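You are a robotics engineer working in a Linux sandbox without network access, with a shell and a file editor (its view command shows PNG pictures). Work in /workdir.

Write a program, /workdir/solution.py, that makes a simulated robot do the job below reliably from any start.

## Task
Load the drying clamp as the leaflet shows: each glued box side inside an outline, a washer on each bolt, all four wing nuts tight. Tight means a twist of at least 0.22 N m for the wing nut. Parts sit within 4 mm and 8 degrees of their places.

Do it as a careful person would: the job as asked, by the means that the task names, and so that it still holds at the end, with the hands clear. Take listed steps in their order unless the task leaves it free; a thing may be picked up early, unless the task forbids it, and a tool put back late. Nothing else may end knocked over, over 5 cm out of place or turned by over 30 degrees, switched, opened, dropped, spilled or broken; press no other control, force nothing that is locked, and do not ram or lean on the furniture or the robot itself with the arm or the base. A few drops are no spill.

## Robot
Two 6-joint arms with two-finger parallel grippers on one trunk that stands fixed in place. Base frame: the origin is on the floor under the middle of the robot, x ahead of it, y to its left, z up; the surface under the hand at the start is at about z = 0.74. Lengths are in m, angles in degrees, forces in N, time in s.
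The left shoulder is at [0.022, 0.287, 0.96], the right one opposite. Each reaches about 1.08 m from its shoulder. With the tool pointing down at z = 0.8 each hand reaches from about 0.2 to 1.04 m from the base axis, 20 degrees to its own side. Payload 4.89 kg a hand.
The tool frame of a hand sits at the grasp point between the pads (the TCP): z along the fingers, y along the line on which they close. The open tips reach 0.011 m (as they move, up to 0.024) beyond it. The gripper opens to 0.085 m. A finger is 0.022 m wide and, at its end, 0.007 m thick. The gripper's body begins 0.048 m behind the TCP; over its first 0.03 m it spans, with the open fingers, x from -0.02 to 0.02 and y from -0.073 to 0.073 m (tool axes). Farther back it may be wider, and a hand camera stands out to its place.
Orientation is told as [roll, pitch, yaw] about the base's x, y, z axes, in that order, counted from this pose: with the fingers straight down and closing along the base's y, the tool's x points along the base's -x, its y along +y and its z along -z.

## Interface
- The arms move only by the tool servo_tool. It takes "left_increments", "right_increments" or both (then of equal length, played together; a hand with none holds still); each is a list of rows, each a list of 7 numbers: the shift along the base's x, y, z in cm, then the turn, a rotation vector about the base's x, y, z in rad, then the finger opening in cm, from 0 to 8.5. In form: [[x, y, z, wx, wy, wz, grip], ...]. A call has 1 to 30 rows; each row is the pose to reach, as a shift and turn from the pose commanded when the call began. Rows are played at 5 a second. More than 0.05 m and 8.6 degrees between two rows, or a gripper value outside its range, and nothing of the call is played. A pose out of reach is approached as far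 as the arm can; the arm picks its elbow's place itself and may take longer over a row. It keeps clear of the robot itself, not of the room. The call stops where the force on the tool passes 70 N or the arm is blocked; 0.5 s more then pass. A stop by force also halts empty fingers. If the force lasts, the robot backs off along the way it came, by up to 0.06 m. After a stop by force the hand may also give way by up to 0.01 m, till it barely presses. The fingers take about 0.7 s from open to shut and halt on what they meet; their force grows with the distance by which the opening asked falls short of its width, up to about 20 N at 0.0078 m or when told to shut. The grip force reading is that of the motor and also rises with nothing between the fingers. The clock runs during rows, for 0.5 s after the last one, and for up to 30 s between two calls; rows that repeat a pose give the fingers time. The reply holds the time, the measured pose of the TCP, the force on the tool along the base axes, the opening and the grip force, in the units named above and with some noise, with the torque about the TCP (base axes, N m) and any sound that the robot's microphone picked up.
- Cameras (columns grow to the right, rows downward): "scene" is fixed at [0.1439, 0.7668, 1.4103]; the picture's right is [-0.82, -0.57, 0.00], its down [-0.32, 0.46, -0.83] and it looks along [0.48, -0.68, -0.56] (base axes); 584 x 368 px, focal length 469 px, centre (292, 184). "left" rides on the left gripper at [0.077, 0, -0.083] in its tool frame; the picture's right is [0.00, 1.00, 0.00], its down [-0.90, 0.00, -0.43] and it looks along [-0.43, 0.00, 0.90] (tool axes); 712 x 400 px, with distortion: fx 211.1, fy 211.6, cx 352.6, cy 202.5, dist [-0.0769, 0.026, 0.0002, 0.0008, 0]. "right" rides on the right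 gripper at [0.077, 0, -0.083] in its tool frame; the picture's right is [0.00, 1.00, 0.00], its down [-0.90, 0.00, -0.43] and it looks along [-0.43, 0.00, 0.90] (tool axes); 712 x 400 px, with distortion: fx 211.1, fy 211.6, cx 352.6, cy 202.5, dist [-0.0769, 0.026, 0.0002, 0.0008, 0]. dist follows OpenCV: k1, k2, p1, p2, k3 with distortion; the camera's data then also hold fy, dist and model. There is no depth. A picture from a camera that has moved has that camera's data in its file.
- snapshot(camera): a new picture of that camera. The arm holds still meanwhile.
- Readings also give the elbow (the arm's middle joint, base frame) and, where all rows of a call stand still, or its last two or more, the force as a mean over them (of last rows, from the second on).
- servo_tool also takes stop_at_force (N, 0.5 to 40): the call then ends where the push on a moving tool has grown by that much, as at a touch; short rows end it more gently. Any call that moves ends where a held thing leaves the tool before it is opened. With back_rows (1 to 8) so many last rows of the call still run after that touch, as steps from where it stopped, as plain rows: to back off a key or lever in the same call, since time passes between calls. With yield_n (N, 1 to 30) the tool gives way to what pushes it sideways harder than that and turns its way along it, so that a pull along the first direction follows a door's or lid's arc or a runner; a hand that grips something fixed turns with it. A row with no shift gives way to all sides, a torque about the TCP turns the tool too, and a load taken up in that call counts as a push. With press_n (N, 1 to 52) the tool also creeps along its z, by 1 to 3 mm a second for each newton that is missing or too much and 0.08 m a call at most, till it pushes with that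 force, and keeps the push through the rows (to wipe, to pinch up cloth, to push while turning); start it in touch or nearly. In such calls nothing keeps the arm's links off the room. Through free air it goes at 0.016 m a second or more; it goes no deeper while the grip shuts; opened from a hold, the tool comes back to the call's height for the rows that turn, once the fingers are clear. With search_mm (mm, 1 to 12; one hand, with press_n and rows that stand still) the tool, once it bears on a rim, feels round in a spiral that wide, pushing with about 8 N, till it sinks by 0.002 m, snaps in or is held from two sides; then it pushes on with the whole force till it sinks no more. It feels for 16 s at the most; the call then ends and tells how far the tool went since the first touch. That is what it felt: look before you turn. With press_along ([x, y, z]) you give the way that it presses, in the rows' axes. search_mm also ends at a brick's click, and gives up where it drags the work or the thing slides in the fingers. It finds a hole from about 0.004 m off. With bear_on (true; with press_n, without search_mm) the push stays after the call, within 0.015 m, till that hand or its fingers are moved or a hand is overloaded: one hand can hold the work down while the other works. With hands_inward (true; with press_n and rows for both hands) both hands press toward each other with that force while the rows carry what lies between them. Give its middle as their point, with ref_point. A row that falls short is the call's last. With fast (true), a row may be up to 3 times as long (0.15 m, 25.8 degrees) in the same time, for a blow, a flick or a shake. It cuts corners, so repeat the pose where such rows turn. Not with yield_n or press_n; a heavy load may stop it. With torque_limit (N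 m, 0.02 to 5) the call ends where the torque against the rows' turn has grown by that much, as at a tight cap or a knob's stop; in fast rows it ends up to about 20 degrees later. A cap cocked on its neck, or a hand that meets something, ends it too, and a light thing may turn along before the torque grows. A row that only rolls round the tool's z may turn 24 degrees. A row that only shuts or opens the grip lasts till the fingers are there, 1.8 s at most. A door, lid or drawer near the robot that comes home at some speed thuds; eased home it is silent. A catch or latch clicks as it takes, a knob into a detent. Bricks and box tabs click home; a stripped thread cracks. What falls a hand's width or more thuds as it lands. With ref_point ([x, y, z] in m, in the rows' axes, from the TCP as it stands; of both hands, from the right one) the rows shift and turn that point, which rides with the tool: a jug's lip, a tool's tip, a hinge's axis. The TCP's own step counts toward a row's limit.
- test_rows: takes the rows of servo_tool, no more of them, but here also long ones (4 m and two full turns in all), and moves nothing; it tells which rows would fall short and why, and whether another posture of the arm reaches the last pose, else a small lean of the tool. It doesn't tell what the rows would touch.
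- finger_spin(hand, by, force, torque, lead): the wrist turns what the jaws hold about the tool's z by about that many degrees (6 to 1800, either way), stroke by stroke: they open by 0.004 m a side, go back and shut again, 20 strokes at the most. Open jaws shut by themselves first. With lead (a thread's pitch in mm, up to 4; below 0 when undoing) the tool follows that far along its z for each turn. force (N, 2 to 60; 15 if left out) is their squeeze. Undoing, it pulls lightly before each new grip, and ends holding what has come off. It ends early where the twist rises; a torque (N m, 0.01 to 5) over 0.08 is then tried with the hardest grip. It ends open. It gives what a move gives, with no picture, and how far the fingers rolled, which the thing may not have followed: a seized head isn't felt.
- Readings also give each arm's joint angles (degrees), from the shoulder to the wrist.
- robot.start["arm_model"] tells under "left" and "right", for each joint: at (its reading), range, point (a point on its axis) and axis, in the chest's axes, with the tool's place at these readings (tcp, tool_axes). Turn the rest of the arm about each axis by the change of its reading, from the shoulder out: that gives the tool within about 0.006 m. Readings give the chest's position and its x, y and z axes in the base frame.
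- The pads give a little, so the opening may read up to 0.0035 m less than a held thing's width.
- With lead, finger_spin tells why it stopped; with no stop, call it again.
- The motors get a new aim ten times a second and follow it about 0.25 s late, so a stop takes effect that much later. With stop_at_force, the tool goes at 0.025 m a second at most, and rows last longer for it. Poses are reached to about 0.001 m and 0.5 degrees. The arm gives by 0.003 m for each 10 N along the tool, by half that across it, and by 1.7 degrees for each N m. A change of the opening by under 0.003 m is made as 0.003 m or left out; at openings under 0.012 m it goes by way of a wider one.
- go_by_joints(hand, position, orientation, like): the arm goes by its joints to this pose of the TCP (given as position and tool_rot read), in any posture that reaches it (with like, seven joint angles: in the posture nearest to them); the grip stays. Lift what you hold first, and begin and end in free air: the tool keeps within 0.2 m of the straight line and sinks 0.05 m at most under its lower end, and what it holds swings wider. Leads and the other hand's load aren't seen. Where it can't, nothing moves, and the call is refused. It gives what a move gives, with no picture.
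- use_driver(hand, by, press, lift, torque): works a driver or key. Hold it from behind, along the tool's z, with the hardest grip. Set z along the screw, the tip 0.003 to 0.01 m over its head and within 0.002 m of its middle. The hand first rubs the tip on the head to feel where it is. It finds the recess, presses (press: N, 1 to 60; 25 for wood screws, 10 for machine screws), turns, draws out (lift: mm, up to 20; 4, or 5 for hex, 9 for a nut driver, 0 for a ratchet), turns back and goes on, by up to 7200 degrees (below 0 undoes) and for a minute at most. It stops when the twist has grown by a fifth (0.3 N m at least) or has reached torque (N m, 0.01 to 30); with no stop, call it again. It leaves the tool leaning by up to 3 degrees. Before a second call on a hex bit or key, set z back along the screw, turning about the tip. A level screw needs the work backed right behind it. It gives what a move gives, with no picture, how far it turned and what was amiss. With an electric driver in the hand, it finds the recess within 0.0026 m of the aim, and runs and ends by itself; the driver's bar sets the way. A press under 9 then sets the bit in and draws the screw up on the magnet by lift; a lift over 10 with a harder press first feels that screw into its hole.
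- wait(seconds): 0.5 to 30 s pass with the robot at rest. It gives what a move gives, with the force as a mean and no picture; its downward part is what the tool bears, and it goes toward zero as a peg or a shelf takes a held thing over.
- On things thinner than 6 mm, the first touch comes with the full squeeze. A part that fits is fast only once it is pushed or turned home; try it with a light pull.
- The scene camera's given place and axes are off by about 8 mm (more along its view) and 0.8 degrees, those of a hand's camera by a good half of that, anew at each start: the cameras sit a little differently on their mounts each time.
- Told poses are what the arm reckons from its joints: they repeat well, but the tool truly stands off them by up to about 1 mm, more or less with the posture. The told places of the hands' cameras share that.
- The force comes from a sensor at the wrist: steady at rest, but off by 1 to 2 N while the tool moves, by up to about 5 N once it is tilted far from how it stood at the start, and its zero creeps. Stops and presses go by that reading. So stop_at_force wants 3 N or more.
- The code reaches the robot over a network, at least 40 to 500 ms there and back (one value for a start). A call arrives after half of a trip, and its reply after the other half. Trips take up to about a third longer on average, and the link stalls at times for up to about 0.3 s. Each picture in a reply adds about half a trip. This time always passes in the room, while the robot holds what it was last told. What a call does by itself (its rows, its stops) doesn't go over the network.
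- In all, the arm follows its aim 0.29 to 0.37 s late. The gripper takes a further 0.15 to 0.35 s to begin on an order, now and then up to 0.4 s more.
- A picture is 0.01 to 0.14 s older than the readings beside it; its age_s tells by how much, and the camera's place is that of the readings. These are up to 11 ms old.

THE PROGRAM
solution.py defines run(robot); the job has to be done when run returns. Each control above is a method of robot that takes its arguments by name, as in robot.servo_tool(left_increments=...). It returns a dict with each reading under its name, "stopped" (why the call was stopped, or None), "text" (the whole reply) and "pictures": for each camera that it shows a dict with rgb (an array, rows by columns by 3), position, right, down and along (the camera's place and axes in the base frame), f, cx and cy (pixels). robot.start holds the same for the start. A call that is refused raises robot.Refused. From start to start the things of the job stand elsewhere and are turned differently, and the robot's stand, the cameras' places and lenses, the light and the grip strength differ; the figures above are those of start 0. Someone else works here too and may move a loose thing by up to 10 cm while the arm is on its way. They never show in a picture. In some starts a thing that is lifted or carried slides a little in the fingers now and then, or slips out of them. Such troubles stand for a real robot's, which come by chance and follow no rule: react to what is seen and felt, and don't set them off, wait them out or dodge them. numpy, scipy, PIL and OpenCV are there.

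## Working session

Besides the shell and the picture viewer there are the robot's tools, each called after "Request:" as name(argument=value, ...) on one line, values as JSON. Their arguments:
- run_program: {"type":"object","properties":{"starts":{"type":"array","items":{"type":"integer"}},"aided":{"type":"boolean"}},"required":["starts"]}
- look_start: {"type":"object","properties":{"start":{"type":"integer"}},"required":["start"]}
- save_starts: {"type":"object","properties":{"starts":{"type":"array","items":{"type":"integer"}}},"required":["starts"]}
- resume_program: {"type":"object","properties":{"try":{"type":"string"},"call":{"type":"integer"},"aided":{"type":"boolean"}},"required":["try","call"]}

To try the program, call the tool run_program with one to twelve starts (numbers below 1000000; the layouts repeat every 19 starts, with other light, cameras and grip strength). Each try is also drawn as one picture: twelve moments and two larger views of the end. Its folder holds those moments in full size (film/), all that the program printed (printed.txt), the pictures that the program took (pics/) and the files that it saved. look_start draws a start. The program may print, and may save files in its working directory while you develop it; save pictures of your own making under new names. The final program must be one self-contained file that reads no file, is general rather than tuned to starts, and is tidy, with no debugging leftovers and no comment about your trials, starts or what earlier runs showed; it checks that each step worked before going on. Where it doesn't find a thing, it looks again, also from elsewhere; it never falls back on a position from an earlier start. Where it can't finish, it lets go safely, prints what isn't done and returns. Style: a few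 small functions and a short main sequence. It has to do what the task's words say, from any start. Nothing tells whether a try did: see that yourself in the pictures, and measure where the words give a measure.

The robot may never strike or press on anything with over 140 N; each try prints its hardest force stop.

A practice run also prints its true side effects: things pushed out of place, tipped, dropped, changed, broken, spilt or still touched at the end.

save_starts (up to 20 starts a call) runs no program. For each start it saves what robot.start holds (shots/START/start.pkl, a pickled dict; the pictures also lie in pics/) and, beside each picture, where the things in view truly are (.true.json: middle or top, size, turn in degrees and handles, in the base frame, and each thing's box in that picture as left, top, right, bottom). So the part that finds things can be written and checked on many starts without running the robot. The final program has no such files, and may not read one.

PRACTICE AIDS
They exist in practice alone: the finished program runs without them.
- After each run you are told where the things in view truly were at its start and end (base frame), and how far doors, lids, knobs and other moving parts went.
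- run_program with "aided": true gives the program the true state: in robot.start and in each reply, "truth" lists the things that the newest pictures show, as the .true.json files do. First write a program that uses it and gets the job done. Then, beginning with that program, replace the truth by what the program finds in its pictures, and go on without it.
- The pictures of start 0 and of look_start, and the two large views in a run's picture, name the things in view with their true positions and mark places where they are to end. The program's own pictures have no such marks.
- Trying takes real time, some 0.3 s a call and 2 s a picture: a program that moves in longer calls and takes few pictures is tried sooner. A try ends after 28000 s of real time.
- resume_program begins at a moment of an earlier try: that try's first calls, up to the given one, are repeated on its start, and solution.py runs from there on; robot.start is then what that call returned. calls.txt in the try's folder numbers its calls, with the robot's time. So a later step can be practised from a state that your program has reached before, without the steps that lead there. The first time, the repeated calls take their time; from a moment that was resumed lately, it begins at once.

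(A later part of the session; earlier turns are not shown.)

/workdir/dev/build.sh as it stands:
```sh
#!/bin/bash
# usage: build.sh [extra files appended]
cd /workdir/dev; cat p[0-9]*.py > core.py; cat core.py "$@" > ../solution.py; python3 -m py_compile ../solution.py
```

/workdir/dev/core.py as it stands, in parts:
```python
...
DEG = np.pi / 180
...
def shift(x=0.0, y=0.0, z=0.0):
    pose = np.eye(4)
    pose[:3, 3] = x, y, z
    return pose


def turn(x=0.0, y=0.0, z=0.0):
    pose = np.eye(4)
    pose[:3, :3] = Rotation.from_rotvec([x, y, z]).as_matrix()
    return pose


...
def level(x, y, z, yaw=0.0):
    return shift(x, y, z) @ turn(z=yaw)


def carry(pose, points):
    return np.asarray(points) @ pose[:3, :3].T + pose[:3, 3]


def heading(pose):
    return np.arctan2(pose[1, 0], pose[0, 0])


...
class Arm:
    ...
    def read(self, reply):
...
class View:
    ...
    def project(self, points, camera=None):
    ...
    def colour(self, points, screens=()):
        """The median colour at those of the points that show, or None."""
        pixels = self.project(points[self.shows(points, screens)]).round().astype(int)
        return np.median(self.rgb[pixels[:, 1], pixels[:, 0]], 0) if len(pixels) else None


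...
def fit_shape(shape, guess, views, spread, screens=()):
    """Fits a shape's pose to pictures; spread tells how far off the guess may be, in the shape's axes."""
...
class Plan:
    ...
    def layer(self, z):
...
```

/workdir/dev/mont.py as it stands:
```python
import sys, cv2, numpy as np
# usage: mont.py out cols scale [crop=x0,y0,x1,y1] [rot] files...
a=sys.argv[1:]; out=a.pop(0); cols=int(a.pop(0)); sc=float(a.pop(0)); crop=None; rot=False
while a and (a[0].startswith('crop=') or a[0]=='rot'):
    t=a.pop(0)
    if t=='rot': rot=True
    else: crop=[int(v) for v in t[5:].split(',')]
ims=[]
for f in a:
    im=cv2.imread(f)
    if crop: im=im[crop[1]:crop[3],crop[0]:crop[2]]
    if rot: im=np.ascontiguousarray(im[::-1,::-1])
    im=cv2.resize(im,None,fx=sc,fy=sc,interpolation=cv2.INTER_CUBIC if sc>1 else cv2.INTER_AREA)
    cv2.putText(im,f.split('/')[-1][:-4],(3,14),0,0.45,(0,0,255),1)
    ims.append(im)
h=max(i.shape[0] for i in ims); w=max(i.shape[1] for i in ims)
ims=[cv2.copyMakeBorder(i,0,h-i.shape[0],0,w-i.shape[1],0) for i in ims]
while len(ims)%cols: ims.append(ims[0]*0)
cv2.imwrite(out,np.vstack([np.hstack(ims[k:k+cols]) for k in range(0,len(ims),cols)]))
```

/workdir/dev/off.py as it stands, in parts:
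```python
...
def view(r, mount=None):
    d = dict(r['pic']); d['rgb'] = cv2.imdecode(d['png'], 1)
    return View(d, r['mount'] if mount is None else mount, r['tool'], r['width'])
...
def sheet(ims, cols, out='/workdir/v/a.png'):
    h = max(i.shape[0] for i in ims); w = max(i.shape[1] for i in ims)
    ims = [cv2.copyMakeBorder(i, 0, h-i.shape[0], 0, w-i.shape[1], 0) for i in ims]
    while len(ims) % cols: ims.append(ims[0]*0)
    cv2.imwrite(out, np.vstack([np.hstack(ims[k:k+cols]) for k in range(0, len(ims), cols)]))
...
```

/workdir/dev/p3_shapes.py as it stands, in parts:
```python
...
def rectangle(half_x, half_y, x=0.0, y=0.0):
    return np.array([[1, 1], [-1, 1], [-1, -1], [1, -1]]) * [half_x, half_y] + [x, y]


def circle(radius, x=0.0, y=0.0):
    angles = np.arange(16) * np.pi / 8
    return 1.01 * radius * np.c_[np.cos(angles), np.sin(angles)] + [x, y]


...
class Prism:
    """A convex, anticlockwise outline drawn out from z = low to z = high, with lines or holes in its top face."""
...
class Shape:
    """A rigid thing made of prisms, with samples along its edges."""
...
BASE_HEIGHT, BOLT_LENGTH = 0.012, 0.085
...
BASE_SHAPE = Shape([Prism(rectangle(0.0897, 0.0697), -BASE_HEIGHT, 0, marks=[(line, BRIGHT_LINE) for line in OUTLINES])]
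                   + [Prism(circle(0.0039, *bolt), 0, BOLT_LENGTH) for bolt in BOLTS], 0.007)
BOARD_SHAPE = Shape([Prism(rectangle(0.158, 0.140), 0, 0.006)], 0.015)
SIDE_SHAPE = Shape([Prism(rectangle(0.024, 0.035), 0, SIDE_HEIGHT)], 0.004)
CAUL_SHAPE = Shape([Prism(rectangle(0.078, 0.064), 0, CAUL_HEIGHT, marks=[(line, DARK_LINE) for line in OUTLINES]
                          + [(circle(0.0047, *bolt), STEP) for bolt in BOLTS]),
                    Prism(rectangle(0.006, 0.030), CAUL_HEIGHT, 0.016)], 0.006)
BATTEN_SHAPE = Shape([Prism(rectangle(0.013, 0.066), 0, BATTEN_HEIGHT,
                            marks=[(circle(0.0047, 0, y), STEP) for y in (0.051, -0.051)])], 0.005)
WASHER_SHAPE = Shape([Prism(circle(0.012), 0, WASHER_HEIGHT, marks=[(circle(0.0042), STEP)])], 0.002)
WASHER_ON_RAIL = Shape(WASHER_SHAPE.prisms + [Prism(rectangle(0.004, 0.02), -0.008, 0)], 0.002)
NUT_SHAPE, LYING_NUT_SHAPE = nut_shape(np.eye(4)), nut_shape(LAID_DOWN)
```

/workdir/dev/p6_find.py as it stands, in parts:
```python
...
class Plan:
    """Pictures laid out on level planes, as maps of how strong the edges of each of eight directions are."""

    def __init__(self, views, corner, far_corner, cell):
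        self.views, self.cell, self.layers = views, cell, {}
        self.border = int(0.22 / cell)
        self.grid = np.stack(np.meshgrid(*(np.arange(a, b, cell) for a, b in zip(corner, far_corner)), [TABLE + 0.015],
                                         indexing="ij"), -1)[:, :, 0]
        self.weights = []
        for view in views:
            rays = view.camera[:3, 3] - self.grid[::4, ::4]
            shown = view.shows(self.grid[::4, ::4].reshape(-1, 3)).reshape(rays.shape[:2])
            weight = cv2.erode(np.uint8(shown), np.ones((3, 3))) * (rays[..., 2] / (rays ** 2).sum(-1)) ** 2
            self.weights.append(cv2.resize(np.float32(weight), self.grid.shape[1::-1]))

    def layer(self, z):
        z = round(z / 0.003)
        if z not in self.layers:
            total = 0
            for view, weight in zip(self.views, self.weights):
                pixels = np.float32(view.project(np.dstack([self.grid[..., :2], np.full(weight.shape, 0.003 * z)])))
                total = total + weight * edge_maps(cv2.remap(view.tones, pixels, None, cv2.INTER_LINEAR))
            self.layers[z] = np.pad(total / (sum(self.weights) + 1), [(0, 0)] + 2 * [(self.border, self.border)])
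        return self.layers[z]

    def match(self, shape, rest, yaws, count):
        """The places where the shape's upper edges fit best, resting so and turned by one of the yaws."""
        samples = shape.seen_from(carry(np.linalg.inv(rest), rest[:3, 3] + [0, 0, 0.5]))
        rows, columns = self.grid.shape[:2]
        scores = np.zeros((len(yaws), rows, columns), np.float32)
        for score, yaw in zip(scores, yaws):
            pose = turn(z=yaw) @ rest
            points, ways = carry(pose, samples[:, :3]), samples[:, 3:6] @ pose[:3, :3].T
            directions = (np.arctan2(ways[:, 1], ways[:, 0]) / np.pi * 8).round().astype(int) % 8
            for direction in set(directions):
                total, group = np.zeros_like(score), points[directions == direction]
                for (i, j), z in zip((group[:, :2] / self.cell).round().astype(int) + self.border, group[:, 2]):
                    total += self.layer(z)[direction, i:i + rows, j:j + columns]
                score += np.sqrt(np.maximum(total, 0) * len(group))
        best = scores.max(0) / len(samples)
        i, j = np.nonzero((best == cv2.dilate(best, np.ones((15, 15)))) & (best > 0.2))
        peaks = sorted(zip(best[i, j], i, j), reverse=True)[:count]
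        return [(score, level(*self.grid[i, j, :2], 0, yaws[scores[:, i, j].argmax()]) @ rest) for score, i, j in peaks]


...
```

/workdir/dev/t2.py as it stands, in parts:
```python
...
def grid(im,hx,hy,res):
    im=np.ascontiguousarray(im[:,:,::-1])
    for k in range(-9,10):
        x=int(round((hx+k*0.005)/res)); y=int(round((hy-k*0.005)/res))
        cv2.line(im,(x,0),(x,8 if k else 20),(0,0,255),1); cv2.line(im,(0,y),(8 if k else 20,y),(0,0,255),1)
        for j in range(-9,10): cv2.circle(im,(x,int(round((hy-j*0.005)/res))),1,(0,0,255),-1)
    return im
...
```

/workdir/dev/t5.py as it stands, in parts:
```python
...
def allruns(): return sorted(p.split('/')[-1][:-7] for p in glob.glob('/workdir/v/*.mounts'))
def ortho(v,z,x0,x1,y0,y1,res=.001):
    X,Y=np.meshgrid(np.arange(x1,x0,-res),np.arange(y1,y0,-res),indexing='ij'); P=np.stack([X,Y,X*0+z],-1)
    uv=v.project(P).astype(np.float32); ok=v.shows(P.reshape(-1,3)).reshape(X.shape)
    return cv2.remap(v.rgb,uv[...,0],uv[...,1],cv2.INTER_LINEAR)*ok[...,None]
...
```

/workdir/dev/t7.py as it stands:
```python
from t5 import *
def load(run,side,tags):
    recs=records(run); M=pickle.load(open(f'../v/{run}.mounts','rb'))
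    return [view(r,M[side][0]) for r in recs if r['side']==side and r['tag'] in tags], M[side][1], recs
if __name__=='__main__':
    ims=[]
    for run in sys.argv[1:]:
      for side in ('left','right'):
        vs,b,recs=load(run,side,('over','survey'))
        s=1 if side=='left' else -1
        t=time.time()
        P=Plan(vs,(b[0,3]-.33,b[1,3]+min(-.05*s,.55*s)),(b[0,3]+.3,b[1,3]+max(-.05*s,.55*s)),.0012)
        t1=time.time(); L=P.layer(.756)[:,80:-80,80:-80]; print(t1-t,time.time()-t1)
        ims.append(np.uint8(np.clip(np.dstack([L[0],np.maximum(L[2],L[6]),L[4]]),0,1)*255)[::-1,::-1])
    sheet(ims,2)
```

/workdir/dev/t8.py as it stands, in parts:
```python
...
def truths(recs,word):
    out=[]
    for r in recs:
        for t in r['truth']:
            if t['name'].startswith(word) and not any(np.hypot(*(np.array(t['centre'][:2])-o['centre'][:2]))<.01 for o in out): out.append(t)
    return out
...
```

```bash
cd /workdir/dev; sed -i 's/rectangle(0.158, 0.140)/rectangle(0.160, 0.140)/' p3_shapes.py
cat >> p6_find.py <<'E'


@dataclass(eq=False)
class Kind:
    """A kind of thing: how it is told in pictures, and how it is held."""
    name: str
    shape: Shape
    support: float  # the least support with which a fit counts as found
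    yaws: int  # how many yaws in a half turn the search tries
    width: float = 0.0  # between the pads
    tips: float = 0.0  # the finger tips' height above the underside
    shifts: tuple = (0,)  # millimetres by which the grip may lie off the middle
    pitches: tuple = (0, 6, -6, 12, -12, 18, -18, 25, -25)
    brown: bool = False

    def rests(self, floor):
        """The shapes and poses to search for on a surface."""
        if self is WASHER:
            return [(WASHER_ON_RAIL, shift(z=floor + 0.008)), (WASHER_SHAPE, shift(z=floor))]
        if self is LYING_NUT:
            return [(self.shape, turn(z=yaw) @ rest) for yaw in (0, np.pi)
                    for rest in (shift(z=floor), shift(z=floor - 0.003) @ turn(x=27 * DEG))]
        return [(self.shape, shift(z=floor + (BASE_HEIGHT if self is BASE else 0)))]

    def spread(self):
        """How far a searched pose may be off."""
        return np.array([0.002, 0.002, 0.002, *{NUT: [0.08] * 3, LYING_NUT: [0.12] * 3, WASHER: [0.03, 0.03, 1e-4],
                                                BOARD: [0.002, 0.002, 0.02]}.get(self, [0.06, 0.06, 0.04])])


BASE = Kind("clamp base", BASE_SHAPE, 0.38, 60)
BOARD = Kind("board", BOARD_SHAPE, 0.42, 90)
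CAUL = Kind("caul", CAUL_SHAPE, 0.5, 60, 0.012, 0.008, (0, 10, -10))
SIDE = Kind("box side", SIDE_SHAPE, 0.5, 24, 0.048, 0.003, (0, 10, -10, 20, -20), brown=True)
BATTEN = Kind("batten", BATTEN_SHAPE, 0.58, 60, 0.026, 0.005, (0, 12, -12, 24, -24), brown=True)
WASHER = Kind("washer", WASHER_SHAPE, 0.52, 12, 0.024, -0.003)
NUT = Kind("wing nut", NUT_SHAPE, 0.42, 12, 0.015, 0.003, pitches=(0,))
LYING_NUT = Kind("wing nut", LYING_NUT_SHAPE, 0.42, 12, 0.0388, 0.003, (0, 3, -3, 6, -6), (0, 5, -5, 10))


@dataclass(eq=False)
class Part:
    kind: Kind
    pose: np.ndarray

    def middle(self):
        return carry(self.pose, self.kind.shape.points.mean(0))

    def covers(self, point, margin=0.0):
        """Whether a point lies over or under the part."""
        local = carry(np.linalg.inv(self.pose), [*point[:2], self.middle()[2]])
        return np.all(abs(local[:2]) < self.kind.shape.points[:, :2].max(0) + margin)


def screens(parts):
    return [(part.kind.shape, part.pose) for part in parts]


def looks_right(kind, pose, views):
    """Card and wood have to be brown: a printed outline has their shape, but not their colour."""
    if not kind.brown:
        return True
    top = kind.shape.prisms[0].top
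    colours = [view.colour(carry(pose, 0.4 * top + 0.6 * top.mean(0))) for view in views]
    colours = [colour[0] / (colour[2] + 1) for colour in colours if colour is not None]
    return bool(colours) and np.median(colours) > 1.5


def detect(kinds, views, low, high, floors, taken=()):
    """The parts of these kinds that the pictures show between two corners, the clearest first."""
    plan = Plan(views, low, high, 0.003 if BOARD in kinds else 0.0012 if kinds[0].width in (0.015, 0.024) else 0.0016)
    guesses = [(score, Part(kind, pose)) for kind in kinds for floor in floors for shape, rest in kind.rests(floor)
               for score, pose in plan.match(shape, rest, np.arange(kind.yaws) * np.pi / kind.yaws, 12)]
    guesses = [guess for _, guess in sorted(guesses, key=lambda entry: -entry[0])
               if not any(part.covers(guess.middle()) for part in taken)]
    fits, tried = [], []
    for guess in guesses:
        near = sum(np.linalg.norm(guess.middle() - other.middle()) < 0.015 for other in tried)
        if near < 4 and len(tried) < 40 and looks_right(guess.kind, guess.pose, views):
            tried.append(guess)
            fit = fit_shape(guess.kind.shape, guess.pose, views, guess.kind.spread())
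            if fit.support > guess.kind.support and fit.in_view > 0.6 / len(views):
                fits.append((fit.support, Part(guess.kind, fit.pose)))
    found = []
    for _, part in sorted(fits, key=lambda entry: -entry[0]):
        if not any(other.covers(part.middle(), 0.008) for other in found):
            found.append(part)
    return found
E
./build.sh
cat > t14.py <<'E'
from t8 import *
def parse(vs,b,s):
    lo,hi=(b[0,3]-.33,b[1,3]+min(-.05*s,.55*s)),(b[0,3]+.3,b[1,3]+max(-.05*s,.55*s))
    found=[Part(BASE,b)]; T=[]
    for kinds in ([CAUL],[SIDE],[BATTEN],[WASHER],[NUT,LYING_NUT]):
        t=time.time(); found+=detect(kinds,vs,lo,hi,(.739,.745),found); T.append(round(time.time()-t,1))
    return found,T
if __name__=='__main__':
  for run in allruns()[int(sys.argv[1])::2]:
    line=run[9:]
    for side in ('left','right'):
        vs,b,recs=load(run,side,('over','survey'))
        found,T=parse(vs,b,1 if side=='left' else -1)
        line+=' | '+' '.join('%s%d'%(n,sum(p.kind is k for p in found)) for n,k in zip('CSBWNL',(CAUL,SIDE,BATTEN,WASHER,NUT,LYING_NUT)))+str(T)
        if side=='right': line+=str([round(heading(p.pose)/DEG) for p in found if p.kind is WASHER])
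    print(line,flush=True)
E
export OMP_NUM_THREADS=1 OPENBLAS_NUM_THREADS=1; (python3 t14.py 0 > /tmp/a.txt 2>&1 & python3 t14.py 1 > /tmp/b.txt 2>&1; wait); sort /tmp/a.txt /tmp/b.txt
```

```text
18 | C2 S0 B2 W0 N0 L0[3.9, 0.4, 1.4, 1.6, 4.8] | C1 S7 B0 W4 N1 L0[4.2, 1.1, 1.0, 2.1, 4.7][90, 60, 90, 90]
19 | C2 S0 B2 W0 N0 L2[4.1, 0.5, 1.2, 1.6, 4.3] | C1 S6 B0 W4 N1 L2[4.4, 0.9, 1.1, 2.6, 5.3][90, 15, 90, 120]
20 | C2 S0 B2 W0 N1 L2[3.8, 0.4, 1.1, 1.5, 4.8] | C1 S6 B0 W4 N2 L1[4.5, 0.8, 1.0, 2.1, 4.9][30, 30, 90, 120]
21 | C2 S0 B2 W0 N0 L3[4.0, 0.5, 1.2, 1.6, 5.6] | C1 S6 B0 W4 N1 L0[4.5, 0.9, 0.9, 2.3, 5.0][120, 90, 90, 90]
22 | C2 S0 B2 W0 N0 L4[3.7, 0.4, 1.1, 1.5, 5.9] | C1 S5 B0 W4 N0 L2[4.1, 0.9, 1.0, 2.4, 5.1][30, 30, 120, 90]
23 | C2 S0 B2 W0 N0 L3[3.8, 0.5, 1.4, 1.7, 5.6] | C1 S6 B0 W4 N1 L0[4.4, 1.0, 1.2, 2.5, 5.2][90, 120, 90, 120]
24 | C2 S0 B2 W0 N0 L2[3.9, 0.4, 1.3, 1.5, 4.9] | C1 S6 B0 W4 N0 L0[4.1, 0.8, 1.1, 2.5, 5.8][30, 90, 90, 120]
25 | C2 S0 B2 W0 N0 L2[3.9, 0.4, 1.2, 1.6, 4.7] | C1 S6 B0 W5 N0 L1[4.2, 1.1, 1.0, 2.3, 5.3][30, 90, 90, 60, 165]
26 | C2 S0 B2 W0 N0 L4[4.1, 0.5, 1.2, 1.6, 5.0] | C1 S6 B0 W4 N0 L1[4.5, 0.9, 1.3, 2.5, 5.5][15, 120, 60, 15]
27 | C2 S0 B2 W0 N0 L3[3.9, 0.5, 1.1, 1.5, 5.4] | C1 S6 B0 W4 N0 L2[4.4, 1.0, 1.1, 2.4, 5.7][60, 15, 90, 60]
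28 | C2 S0 B2 W0 N0 L3[4.0, 0.4, 1.1, 1.5, 5.0] | C1 S6 B1 W4 N1 L0[4.6, 1.1, 1.3, 2.3, 5.4][60, 90, 60, 60]
29 | C2 S0 B2 W0 N0 L6[4.2, 0.5, 1.5, 1.5, 5.1] | C1 S6 B0 W4 N0 L0[5.1, 1.1, 1.1, 2.5, 5.6][15, 120, 120, 90]
30 | C2 S0 B2 W0 N0 L3[4.2, 0.4, 1.4, 1.7, 5.1] | C1 S6 B0 W4 N2 L0[4.5, 0.9, 1.0, 2.4, 5.8][60, 0, 120, 15]
31 | C2 S0 B2 W0 N0 L3[4.3, 0.4, 1.2, 1.5, 5.6] | C1 S6 B0 W5 N1 L3[4.5, 1.1, 1.2, 2.5, 5.1][60, 90, 15, 60, 90]
32 | C2 S0 B2 W0 N0 L3[4.3, 0.5, 1.3, 1.7, 4.3] | C1 S6 B0 W4 N3 L2[4.6, 0.8, 0.9, 2.6, 5.4][60, 30, 60, 30]
33 | C2 S0 B2 W0 N0 L3[4.3, 0.5, 1.5, 1.7, 5.2] | C1 S6 B0 W4 N0 L1[4.3, 1.0, 1.1, 2.3, 5.5][15, 60, 60, 60]
34 | C2 S0 B2 W0 N1 L2[4.1, 0.5, 1.2, 1.5, 5.1] | C1 S6 B0 W4 N1 L1[4.7, 0.9, 1.2, 2.5, 5.8][60, 15, 120, 90]
35 | C2 S0 B2 W0 N0 L3[3.9, 0.5, 1.4, 1.7, 4.9] | C1 S6 B0 W4 N1 L2[4.7, 1.0, 1.1, 2.6, 5.3][120, 90, 30, 90]
36 | C2 S0 B2 W0 N0 L3[3.7, 0.4, 1.2, 1.4, 4.5] | C1 S6 B0 W4 N0 L0[4.0, 1.0, 1.1, 2.2, 5.7][90, 30, 60, 15]
```

```bash
cd /workdir/dev; python3 - <<'E'
s=open('p6_find.py').read()
a=s.index('def detect(')
s=s[:a]+'''def guesses(plan, kind, floors, taken):
    """The likeliest poses of a kind of part, up to three at each spot."""
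    yaws = np.arange(kind.yaws) * np.pi / kind.yaws
    matches = [match for floor in floors for rest in kind.rests(floor) for match in plan.match(kind.shape, rest, yaws, 20)]
    parts = []
    for _, pose in sorted(matches, key=lambda match: -match[0]):
        guess = Part(kind, pose)
        if (not any(part.covers(guess.middle()) for part in taken) and looks_right(guess, plan.views)
                and sum(np.linalg.norm(guess.middle() - part.middle()) < 0.015 for part in parts) < 3):
            parts.append(guess)
    return parts[:30]


def detect(kinds, views, low, high, floors, taken=()):
    """The parts of these kinds that the pictures show between two corners, the clearest first."""
    plan, fits, found = Plan(views, low, high, kinds[0].cell), [], []
    for kind in kinds:
        for guess in guesses(plan, kind, floors, taken):
            fit = fit_shape(kind.shape, guess.pose, views, kind.spread())
            if fit.support > kind.support and fit.in_view > 0.6 / len(views):
                fits.append((fit.support, Part(kind, fit.pose)))
                fits[-1][1].sup = fit.support; fits[-1][1].inv = fit.in_view*len(views)
    for _, part in sorted(fits, key=lambda entry: -entry[0]):
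        if not any(other.covers(part.middle(), 0.008) for other in found):
            found.append(part)
    return found
'''
s=s.replace('''def looks_right(kind, pose, views):''','def looks_right(part, views):').replace('''    if not kind.brown:
        return True
    top = kind.shape.prisms[0].top
    colours = [view.colour(carry(pose,''','''    if not part.kind.brown:
        return True
    top = part.kind.shape.prisms[0].top
    colours = [view.colour(carry(part.pose,''')
s=s.replace('''        """The shapes and poses to search for on a surface."""
        if self is WASHER:
            return [(WASHER_ON_RAIL, shift(z=floor + 0.008)), (WASHER_SHAPE, shift(z=floor))]
        if self is LYING_NUT:
            return [(self.shape, turn(z=yaw) @ rest) for yaw in (0, np.pi)
''','''        """The poses in which it may rest on a surface."""
        if self is WASHER:
            return [shift(z=floor + 0.008), shift(z=floor)]
        if self is LYING_NUT:
            return [turn(z=yaw) @ rest for yaw in (0, np.pi)
''').replace('return [(self.shape, shift(z=floor + (BASE_HEIGHT if self is BASE else 0)))]','return [shift(z=floor + (BASE_HEIGHT if self is BASE else 0))]')
s=s.replace("    width: float = 0.0  # between","    cell: float  # the grain of the search\n    width: float = 0.0  # between")
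s=s.replace('0.38, 60)','0.38, 60, 0.002)').replace('0.42, 90)','0.42, 90, 0.003)').replace('0.5, 60, 0.012','0.5, 60, 0.002, 0.012').replace('0.5, 24, 0.048','0.5, 24, 0.0016, 0.048').replace('0.58, 60, 0.026','0.58, 60, 0.0016, 0.026').replace('0.52, 12, 0.024','0.52, 1, 0.0012, 0.024').replace('0.42, 12, 0.015','0.42, 12, 0.0012, 0.015').replace('0.42, 12, 0.0388','0.42, 12, 0.0012, 0.0388')
open('p6_find.py','w').write(s)
s=open('p3_shapes.py').read()
s=s.replace('WASHER_ON_RAIL = Shape(WASHER_SHAPE.prisms + [Prism(rectangle(0.004, 0.02), -0.008, 0)], 0.002)','RAIL_SHAPE = Shape([Prism(rectangle(0.004, 0.022), -0.008, 0)], 0.002)')
open('p3_shapes.py','w').write(s)
E
./build.sh
cat > t14.py <<'E'
from t8 import *
def parse(vs,b,s):
    lo,hi=(b[0,3]-.33,b[1,3]+min(-.05*s,.55*s)),(b[0,3]+.3,b[1,3]+max(-.05*s,.55*s))
    found=[Part(BASE,b)]; T=[]
    for kinds in ([CAUL],[SIDE],[BATTEN],[WASHER],[NUT,LYING_NUT]):
        t=time.time(); found+=detect(kinds,vs,lo,hi,(.739,.745),found); T.append(round(time.time()-t,1))
    return found,T
if __name__=='__main__':
  for run in allruns()[int(sys.argv[1])::2]:
    line=run[9:]; ims=[]
    for side in ('left','right'):
        vs,b,recs=load(run,side,('over','survey'))
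        found,T=parse(vs,b,1 if side=='left' else -1)
        line+=' | '+' '.join('%s%d'%(n,sum(p.kind is k for p in found)) for n,k in zip('CSBWNL',(CAUL,SIDE,BATTEN,WASHER,NUT,LYING_NUT)))
        im=sum(ortho(v,.755,b[0,3]-.33,b[0,3]+.3,*(b[1,3]+np.sort(np.array([-.05,.55])*(1 if side=='left' else -1))),.0016)*1.0 for v in vs[1:3])
        n=sum(ortho(v,.755,b[0,3]-.33,b[0,3]+.3,*(b[1,3]+np.sort(np.array([-.05,.55])*(1 if side=='left' else -1))),.0016).sum(2,keepdims=True)>0 for v in vs[1:3])
        im=np.uint8(im/np.maximum(n,1))[:,:,::-1].copy(); y1=b[1,3]+(.55 if side=='left' else .05)
        for p in found[1:]:
            m=p.middle(); q=(int((y1-m[1])/.0016),int((b[0,3]+.3-m[0])/.0016))
            cv2.putText(im,'%s%d/%.0f'%('CSBWNL'[(CAUL,SIDE,BATTEN,WASHER,NUT,LYING_NUT).index(p.kind)],100*p.sup,p.inv),q,0,.4,(0,0,255)); cv2.circle(im,q,2,(255,0,0),-1)
        cv2.putText(im,run[9:],(3,14),0,.5,(0,255,255)); ims.append(im)
    cv2.imwrite(f'/tmp/p{run[9:]}.png',np.hstack(ims))
    print(line,flush=True)
E
export OMP_NUM_THREADS=1 OPENBLAS_NUM_THREADS=1; (python3 t14.py 0 > /tmp/a.txt 2>&1 & python3 t14.py 1 > /tmp/b.txt 2>&1; wait); sort /tmp/a.txt /tmp/b.txt;  python3 mont.py ../v/a.png 2 1 /tmp/p{18,19,22,25,28,29,31,32}.png
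```

```text
18 | C2 S0 B2 W0 N0 L2 | C1 S7 B0 W4 N1 L0
19 | C2 S0 B2 W0 N0 L2 | C1 S6 B0 W4 N1 L2
20 | C2 S0 B2 W0 N1 L2 | C1 S6 B0 W4 N2 L1
21 | C2 S0 B2 W0 N0 L3 | C1 S6 B0 W4 N1 L0
22 | C2 S0 B2 W0 N0 L3 | C1 S6 B0 W5 N0 L2
23 | C2 S0 B2 W0 N0 L3 | C1 S6 B0 W4 N2 L0
24 | C2 S0 B2 W0 N0 L3 | C1 S6 B0 W4 N0 L0
25 | C2 S1 B1 W0 N0 L3 | C1 S7 B0 W3 N0 L2
26 | C2 S0 B2 W0 N0 L5 | C1 S6 B0 W4 N0 L0
27 | C2 S0 B2 W0 N0 L4 | C1 S6 B0 W4 N0 L1
28 | C2 S0 B2 W0 N0 L4 | C1 S6 B1 W4 N2 L0
29 | C2 S0 B2 W0 N0 L6 | C1 S6 B0 W4 N1 L0
30 | C2 S0 B2 W0 N0 L3 | C1 S6 B0 W4 N4 L0
31 | C2 S0 B2 W0 N0 L4 | C1 S6 B0 W4 N1 L1
32 | C2 S0 B2 W0 N0 L3 | C1 S6 B0 W4 N5 L2
33 | C2 S0 B2 W0 N0 L3 | C1 S6 B0 W4 N0 L0
34 | C2 S0 B2 W0 N2 L1 | C1 S6 B0 W4 N1 L0
35 | C2 S0 B2 W0 N0 L3 | C1 S6 B0 W4 N1 L1
36 | C2 S0 B2 W0 N0 L2 | C1 S6 B0 W4 N0 L0
```

View /workdir/v/a.png

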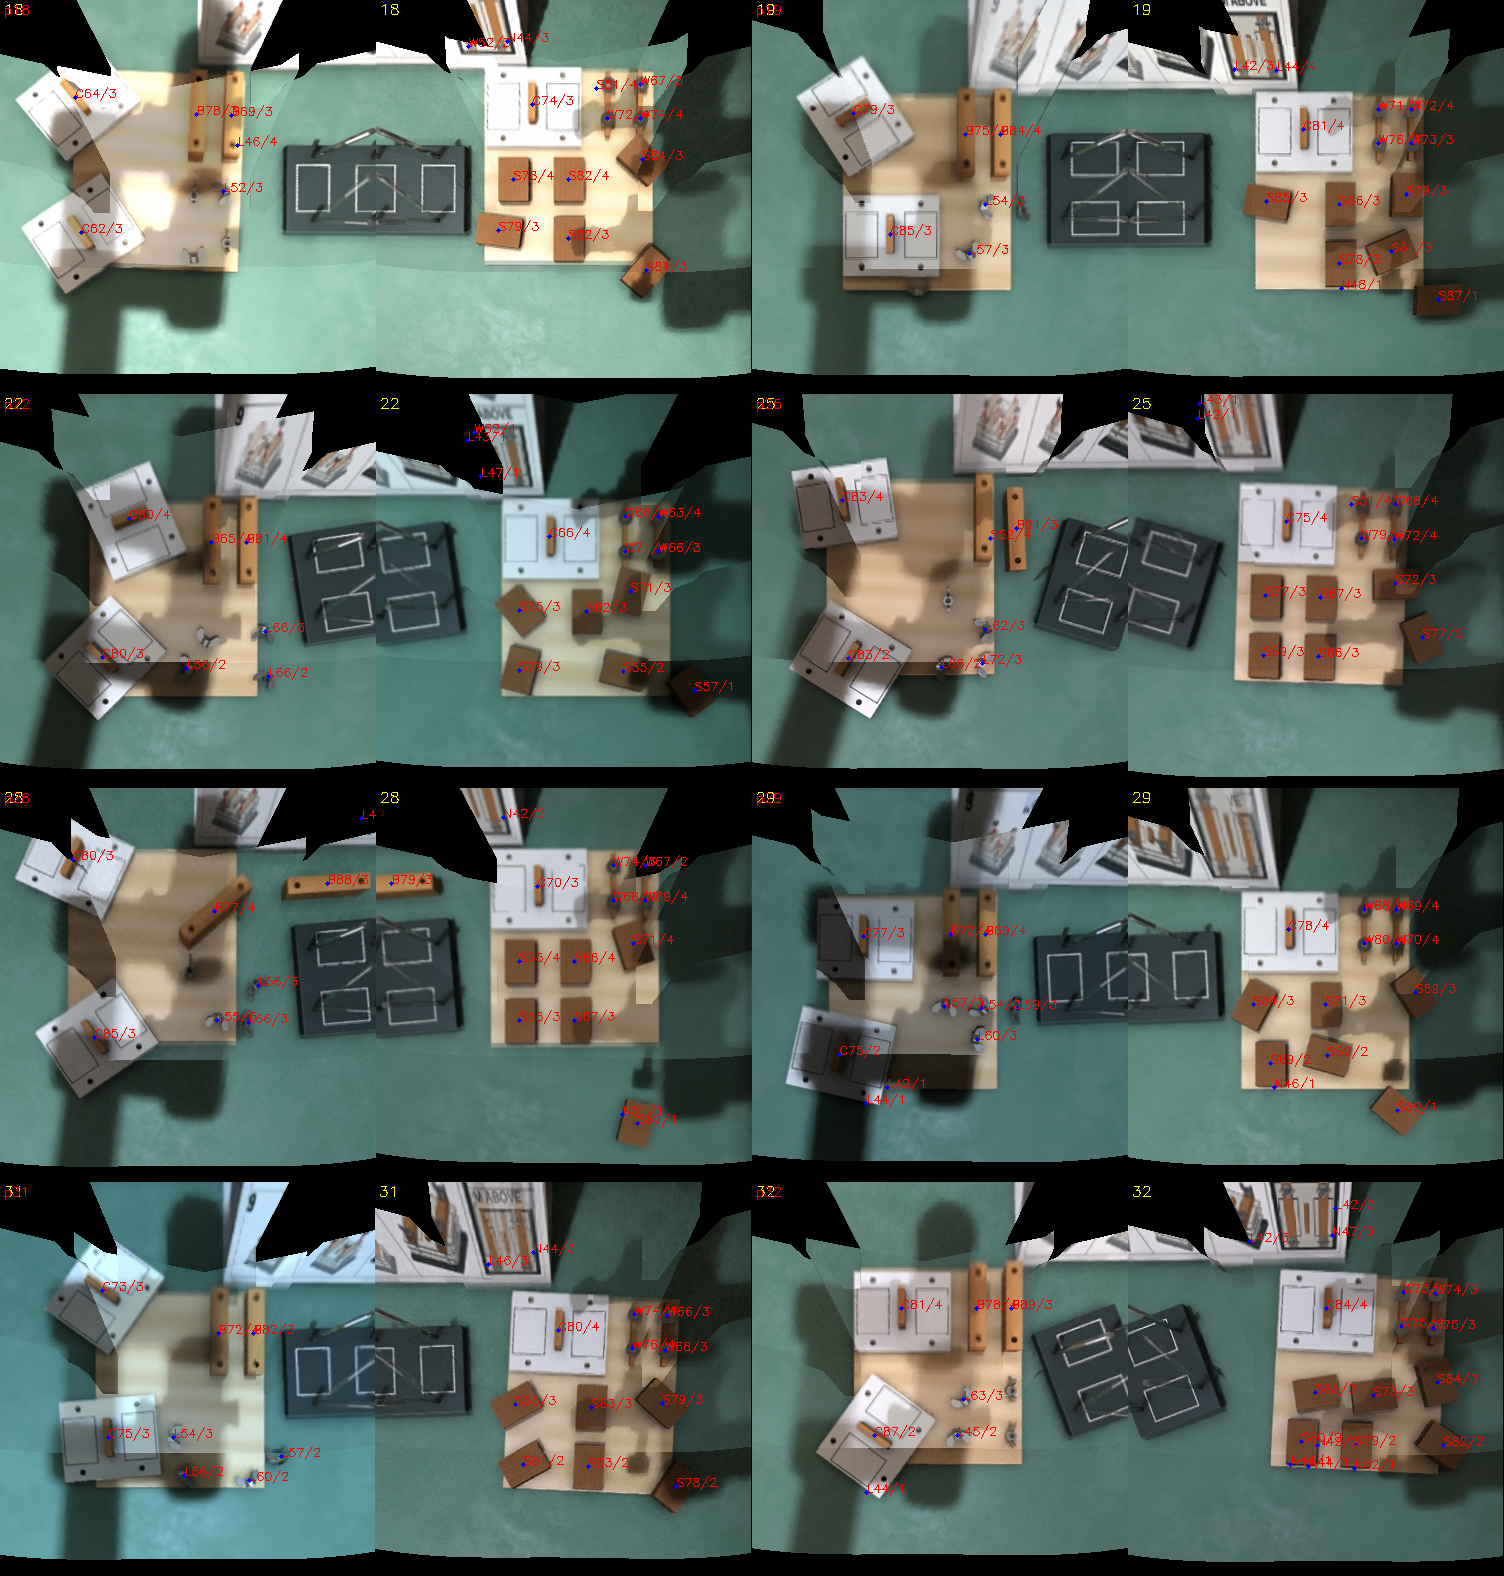

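```bash
cd /workdir/dev; python3 - <<'E'
s=open('p6_find.py').read()
s=s.replace('''    def __init__(self, views, corner, far_corner, cell):''','''    def __init__(self, views, corner, far_corner, cell, taken):''')
s=s.replace('''        self.weights = []
''','''        self.free = np.all([np.ones(self.grid.shape[:2])] + [~part.covers(self.grid, 0.004) for part in taken], 0)
        self.weights = []
''')
s=s.replace('np.pad(total / (sum(self.weights) + 1)','np.pad(total * self.free / (sum(self.weights) + 1)')
s=s.replace('''    def covers(self, point, margin=0.0):
        """Whether a point lies over or under the part."""
        local = carry(np.linalg.inv(self.pose), [*point[:2], self.middle()[2]])
        return np.all(abs(local[:2]) < self.kind.shape.points[:, :2].max(0) + margin)
''','''    def covers(self, points, margin=0.0):
        """Whether points lie over or under the part."""
        local = (points - self.middle())[..., :2] @ self.pose[:2, :2]
        return np.all(abs(local) < np.ptp(self.kind.shape.points[:, :2], axis=0) / 2 + margin, -1)
''')
s=s.replace('Plan(views, low, high, kinds[0].cell)','Plan(views, low, high, kinds[0].cell, taken)').replace('guesses(plan, kind, floors, taken)','guesses(plan, kind, floors)')
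s=s.replace('''        if (not any(part.covers(guess.middle()) for part in taken) and looks_right(guess, plan.views)
                and sum(np.linalg.norm(guess.middle() - part.middle()) < 0.015 for part in parts) < 3):
''','''        near = sum(np.linalg.norm(guess.middle() - part.middle()) < 0.015 for part in parts)
        if near < 3 and looks_right(guess, plan.views):
''').replace("& (best > 0.2))","& (best > 0.2) & self.free)")
s=s.replace('SIDE_SHAPE, 0.5,','SIDE_SHAPE, 0.55,')
open('p6_find.py','w').write(s)
E
./build.sh
cat > t15.py <<'E'
from t8 import *
for run in allruns()[int(sys.argv[1])::2]:
    vs,b,recs=load(run,'left',sys.argv[2].split(','))
    taken=[Part(BASE,b)]+[Part(k,level(*t['centre'][:2],.746,t['yaw']*DEG)) for k,w in ((CAUL,'white'),(BATTEN,'beech')) for t in truths(recs,w)]
    lo,hi=(b[0,3]-.33,b[1,3]),(b[0,3]+.1,b[1,3]+.5)
    t=time.time(); f=detect([NUT,LYING_NUT],vs,lo,hi,(.739,.745),taken); t=time.time()-t
    P=Plan(vs,lo,hi,.0012,taken); line=run[9:]
    G={k:guesses(P,k,(.739,.745)) for k in (NUT,LYING_NUT)}
    for p in f:
        rank=[i for i,g in enumerate(G[p.kind]) if np.linalg.norm(g.middle()-p.middle())<.01]
        line+=' %s%d/%.0f#%s'%('N' if p.kind is NUT else 'L',100*p.sup,p.inv,rank[0] if rank else '-')
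    print(line,round(t,1),flush=True)
E
export OMP_NUM_THREADS=1 OPENBLAS_NUM_THREADS=1; (python3 t15.py 0 over,survey > /tmp/a.txt 2>&1 & python3 t15.py 1 over,survey > /tmp/b.txt 2>&1; wait); sort /tmp/a.txt /tmp/b.txt
```

```text
18 L56/3#3 5.4
19 N62/3#10 L58/1#10 L57/3#1 L54/3#7 4.7
20 L55/3#1 L54/3#0 L51/1#7 N48/3#2 4.8
21 L67/3#2 L64/2#1 L62/2#0 4.7
22 L66/2#0 L66/3#4 L58/3#12 L57/2#1 5.0
23 L68/3#0 L67/3#6 L67/1#5 L43/1#10 4.6
24 N63/2#5 L59/3#0 L58/1#8 L48/2#10 4.5
25 L72/3#5 L68/2#12 N60/3#6 L60/3#2 4.9
26 L67/1#2 N66/3#20 L65/2#0 L60/3#5 4.1
27 L70/2#1 L63/3#2 L61/2#7 L58/2#0 4.6
28 L66/3#0 L56/3#5 L55/3#1 5.4
29 L61/3#3 L59/3#0 L58/3#2 L54/3#6 L42/1#10 4.4
30 L61/3#12 L57/1#6 L54/3#4 N48/3#28 L43/1#8 4.4
31 L60/2#7 L56/2#1 L55/2#6 L54/3#2 5.0
32 L63/3#0 N57/2#20 L45/2#13 4.5
33 L66/3#0 L62/3#4 L58/3#2 N56/3#12 5.2
34 L56/3#0 L54/3#7 N54/3#9 N48/2#0 5.1
35 L63/1#0 L61/3#4 L59/3#7 N54/3#6 5.1
36 L61/3#9 L59/3#0 5.2
```

```bash
cd /workdir/dev; cat > t16.py <<'E'
from t8 import *
ims=[]
for run in ['009_start18','010_start21','010_start23','010_start28','011_start32','011_start36','011_start31','010_start20']:
    vs,b,recs=load(run,'left',('over','survey'))
    taken=[Part(BASE,b)]+[Part(k,level(*t['centre'][:2],.746,t['yaw']*DEG)) for k,w in ((CAUL,'white'),(BATTEN,'beech')) for t in truths(recs,w)]
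    lo,hi=(b[0,3]-.33,b[1,3]),(b[0,3]+.1,b[1,3]+.45)
    P=Plan(vs,lo,hi,.0012,taken); tot=0; col=0
    for v,w in zip(vs,P.weights):
        px=np.float32(v.project(P.grid-[0,0,.002])); im=cv2.GaussianBlur(cv2.remap(v.rgb,px,None,1),None,1.)
        d=np.log((im+10)/(cv2.medianBlur(np.uint8(im),31)+10.))
        c=d.std(2)
        tot=tot+w*c; col=col+w[...,None]*im
    W=sum(P.weights)+1; m=tot/W*P.free
    g=cv2.GaussianBlur(m,None,5)
    ims+=[np.uint8(col/W[...,None])[::-1,::-1,::-1], np.uint8(np.clip(np.dstack([m*1500,g*3000,g*3000]),0,255))[::-1,::-1]]
sheet(ims,4)
E
python3 t16.py
```

```text
(no output)
```

View /workdir/v/a.png

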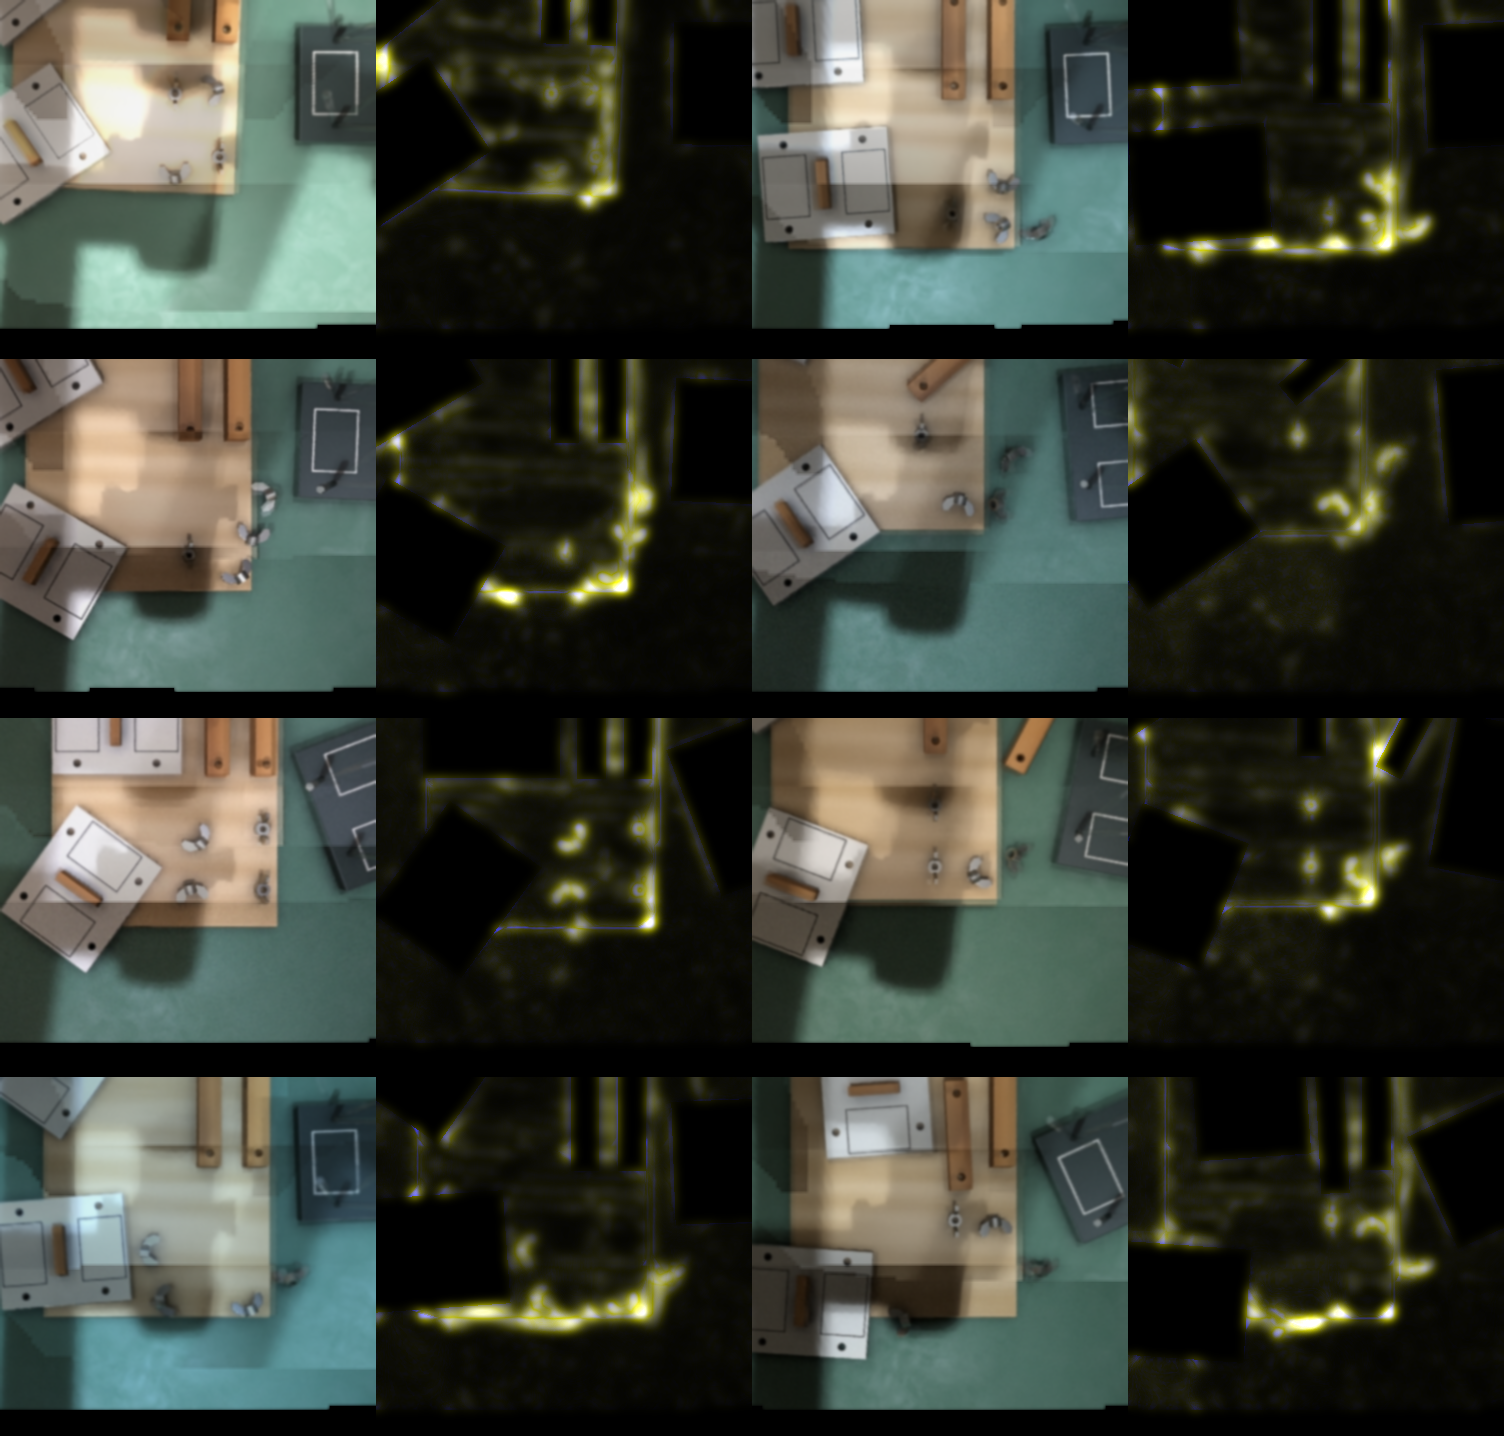

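```bash
cd /workdir/dev; cat > t16.py <<'E'
from t8 import *
ims=[]
for run in ['009_start18','010_start21','010_start23','010_start28','011_start32','011_start36']:
    vs,b,recs=load(run,'left',('over','survey'))
    taken=[Part(BASE,b)]+[Part(k,level(*t['centre'][:2],.746,t['yaw']*DEG)) for k,w in ((CAUL,'white'),(BATTEN,'beech')) for t in truths(recs,w)]
    lo,hi=(b[0,3]-.25,b[1,3]+.07),(b[0,3]+.0,b[1,3]+.32)
    P=Plan(vs,lo,hi,.0012,taken); B=P.border
    L=P.layer(.755)[:,B:-B,B:-B]
    im=cv2.resize(np.uint8(np.clip(np.dstack([L[0],np.maximum(L[2],L[6]),L[4]]),0,1)*255)[::-1,::-1],None,fx=2.5,fy=2.5)
    for k,col in ((NUT,(255,255,255)),(LYING_NUT,(0,255,255))):
        for i,g in enumerate(guesses(P,k,(.739,.745))[:20]):
            m=g.middle(); cv2.putText(im,str(i),(int((hi[1]-m[1])/.0012*2.5)+(0 if k is NUT else 10),int((hi[0]-m[0])/.0012*2.5)),0,.35,col)
    ims.append(im)
sheet(ims,3)
E
python3 t16.py
```

```text
(no output)
```

View /workdir/v/a.png

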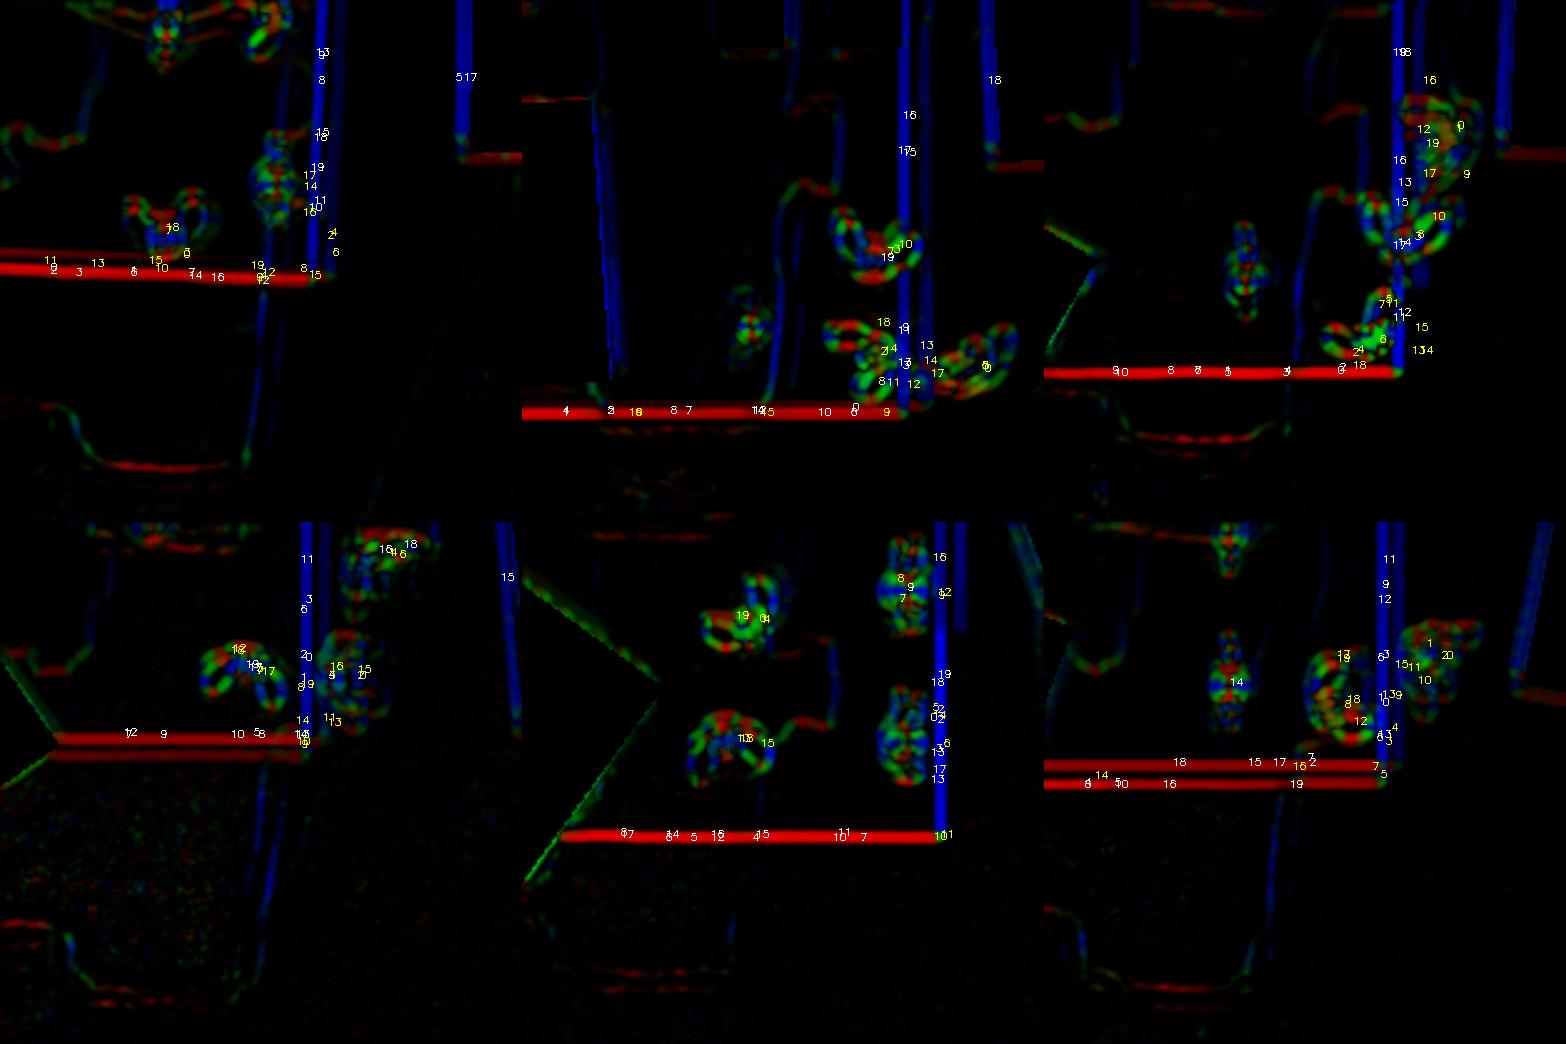

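```bash
cd /workdir/dev; python3 - <<'E'
s=open('p6_find.py').read()
s=s.replace('''        i, j = np.nonzero((best == cv2.dilate(best, np.ones((15, 15)))) & (best > 0.2) & self.free)
''','''        likely = (best > 0.2) & self.free
        if np.ptp(shape.points, axis=0).max() < 0.05:  # unlike a straight rim, a small part has edges of all directions
            edges = self.layer(points[:, 2].mean())[:, self.border:-self.border, self.border:-self.border]
            best *= np.min([cv2.GaussianBlur(np.maximum(map_, 0), None, 0.008 / self.cell) for map_ in edges], 0) ** 0.3
        i, j = np.nonzero((best == cv2.dilate(best, np.ones((11, 11)))) & likely)
''')
open('p6_find.py','w').write(s)
E
./build.sh; export OMP_NUM_THREADS=1 OPENBLAS_NUM_THREADS=1; (python3 t15.py 0 over,survey > /tmp/a.txt 2>&1 & python3 t15.py 1 over,survey > /tmp/b.txt 2>&1; wait); sort /tmp/a.txt /tmp/b.txt > /tmp/c.txt;  (python3 t15.py 0 over,survey,close > /tmp/a.txt 2>&1 & python3 t15.py 1 over,survey,close > /tmp/b.txt 2>&1; wait); sort /tmp/a.txt /tmp/b.txt | paste /tmp/c.txt - | column -t -s$'\t'
```

```text
bash: column: command not found
```

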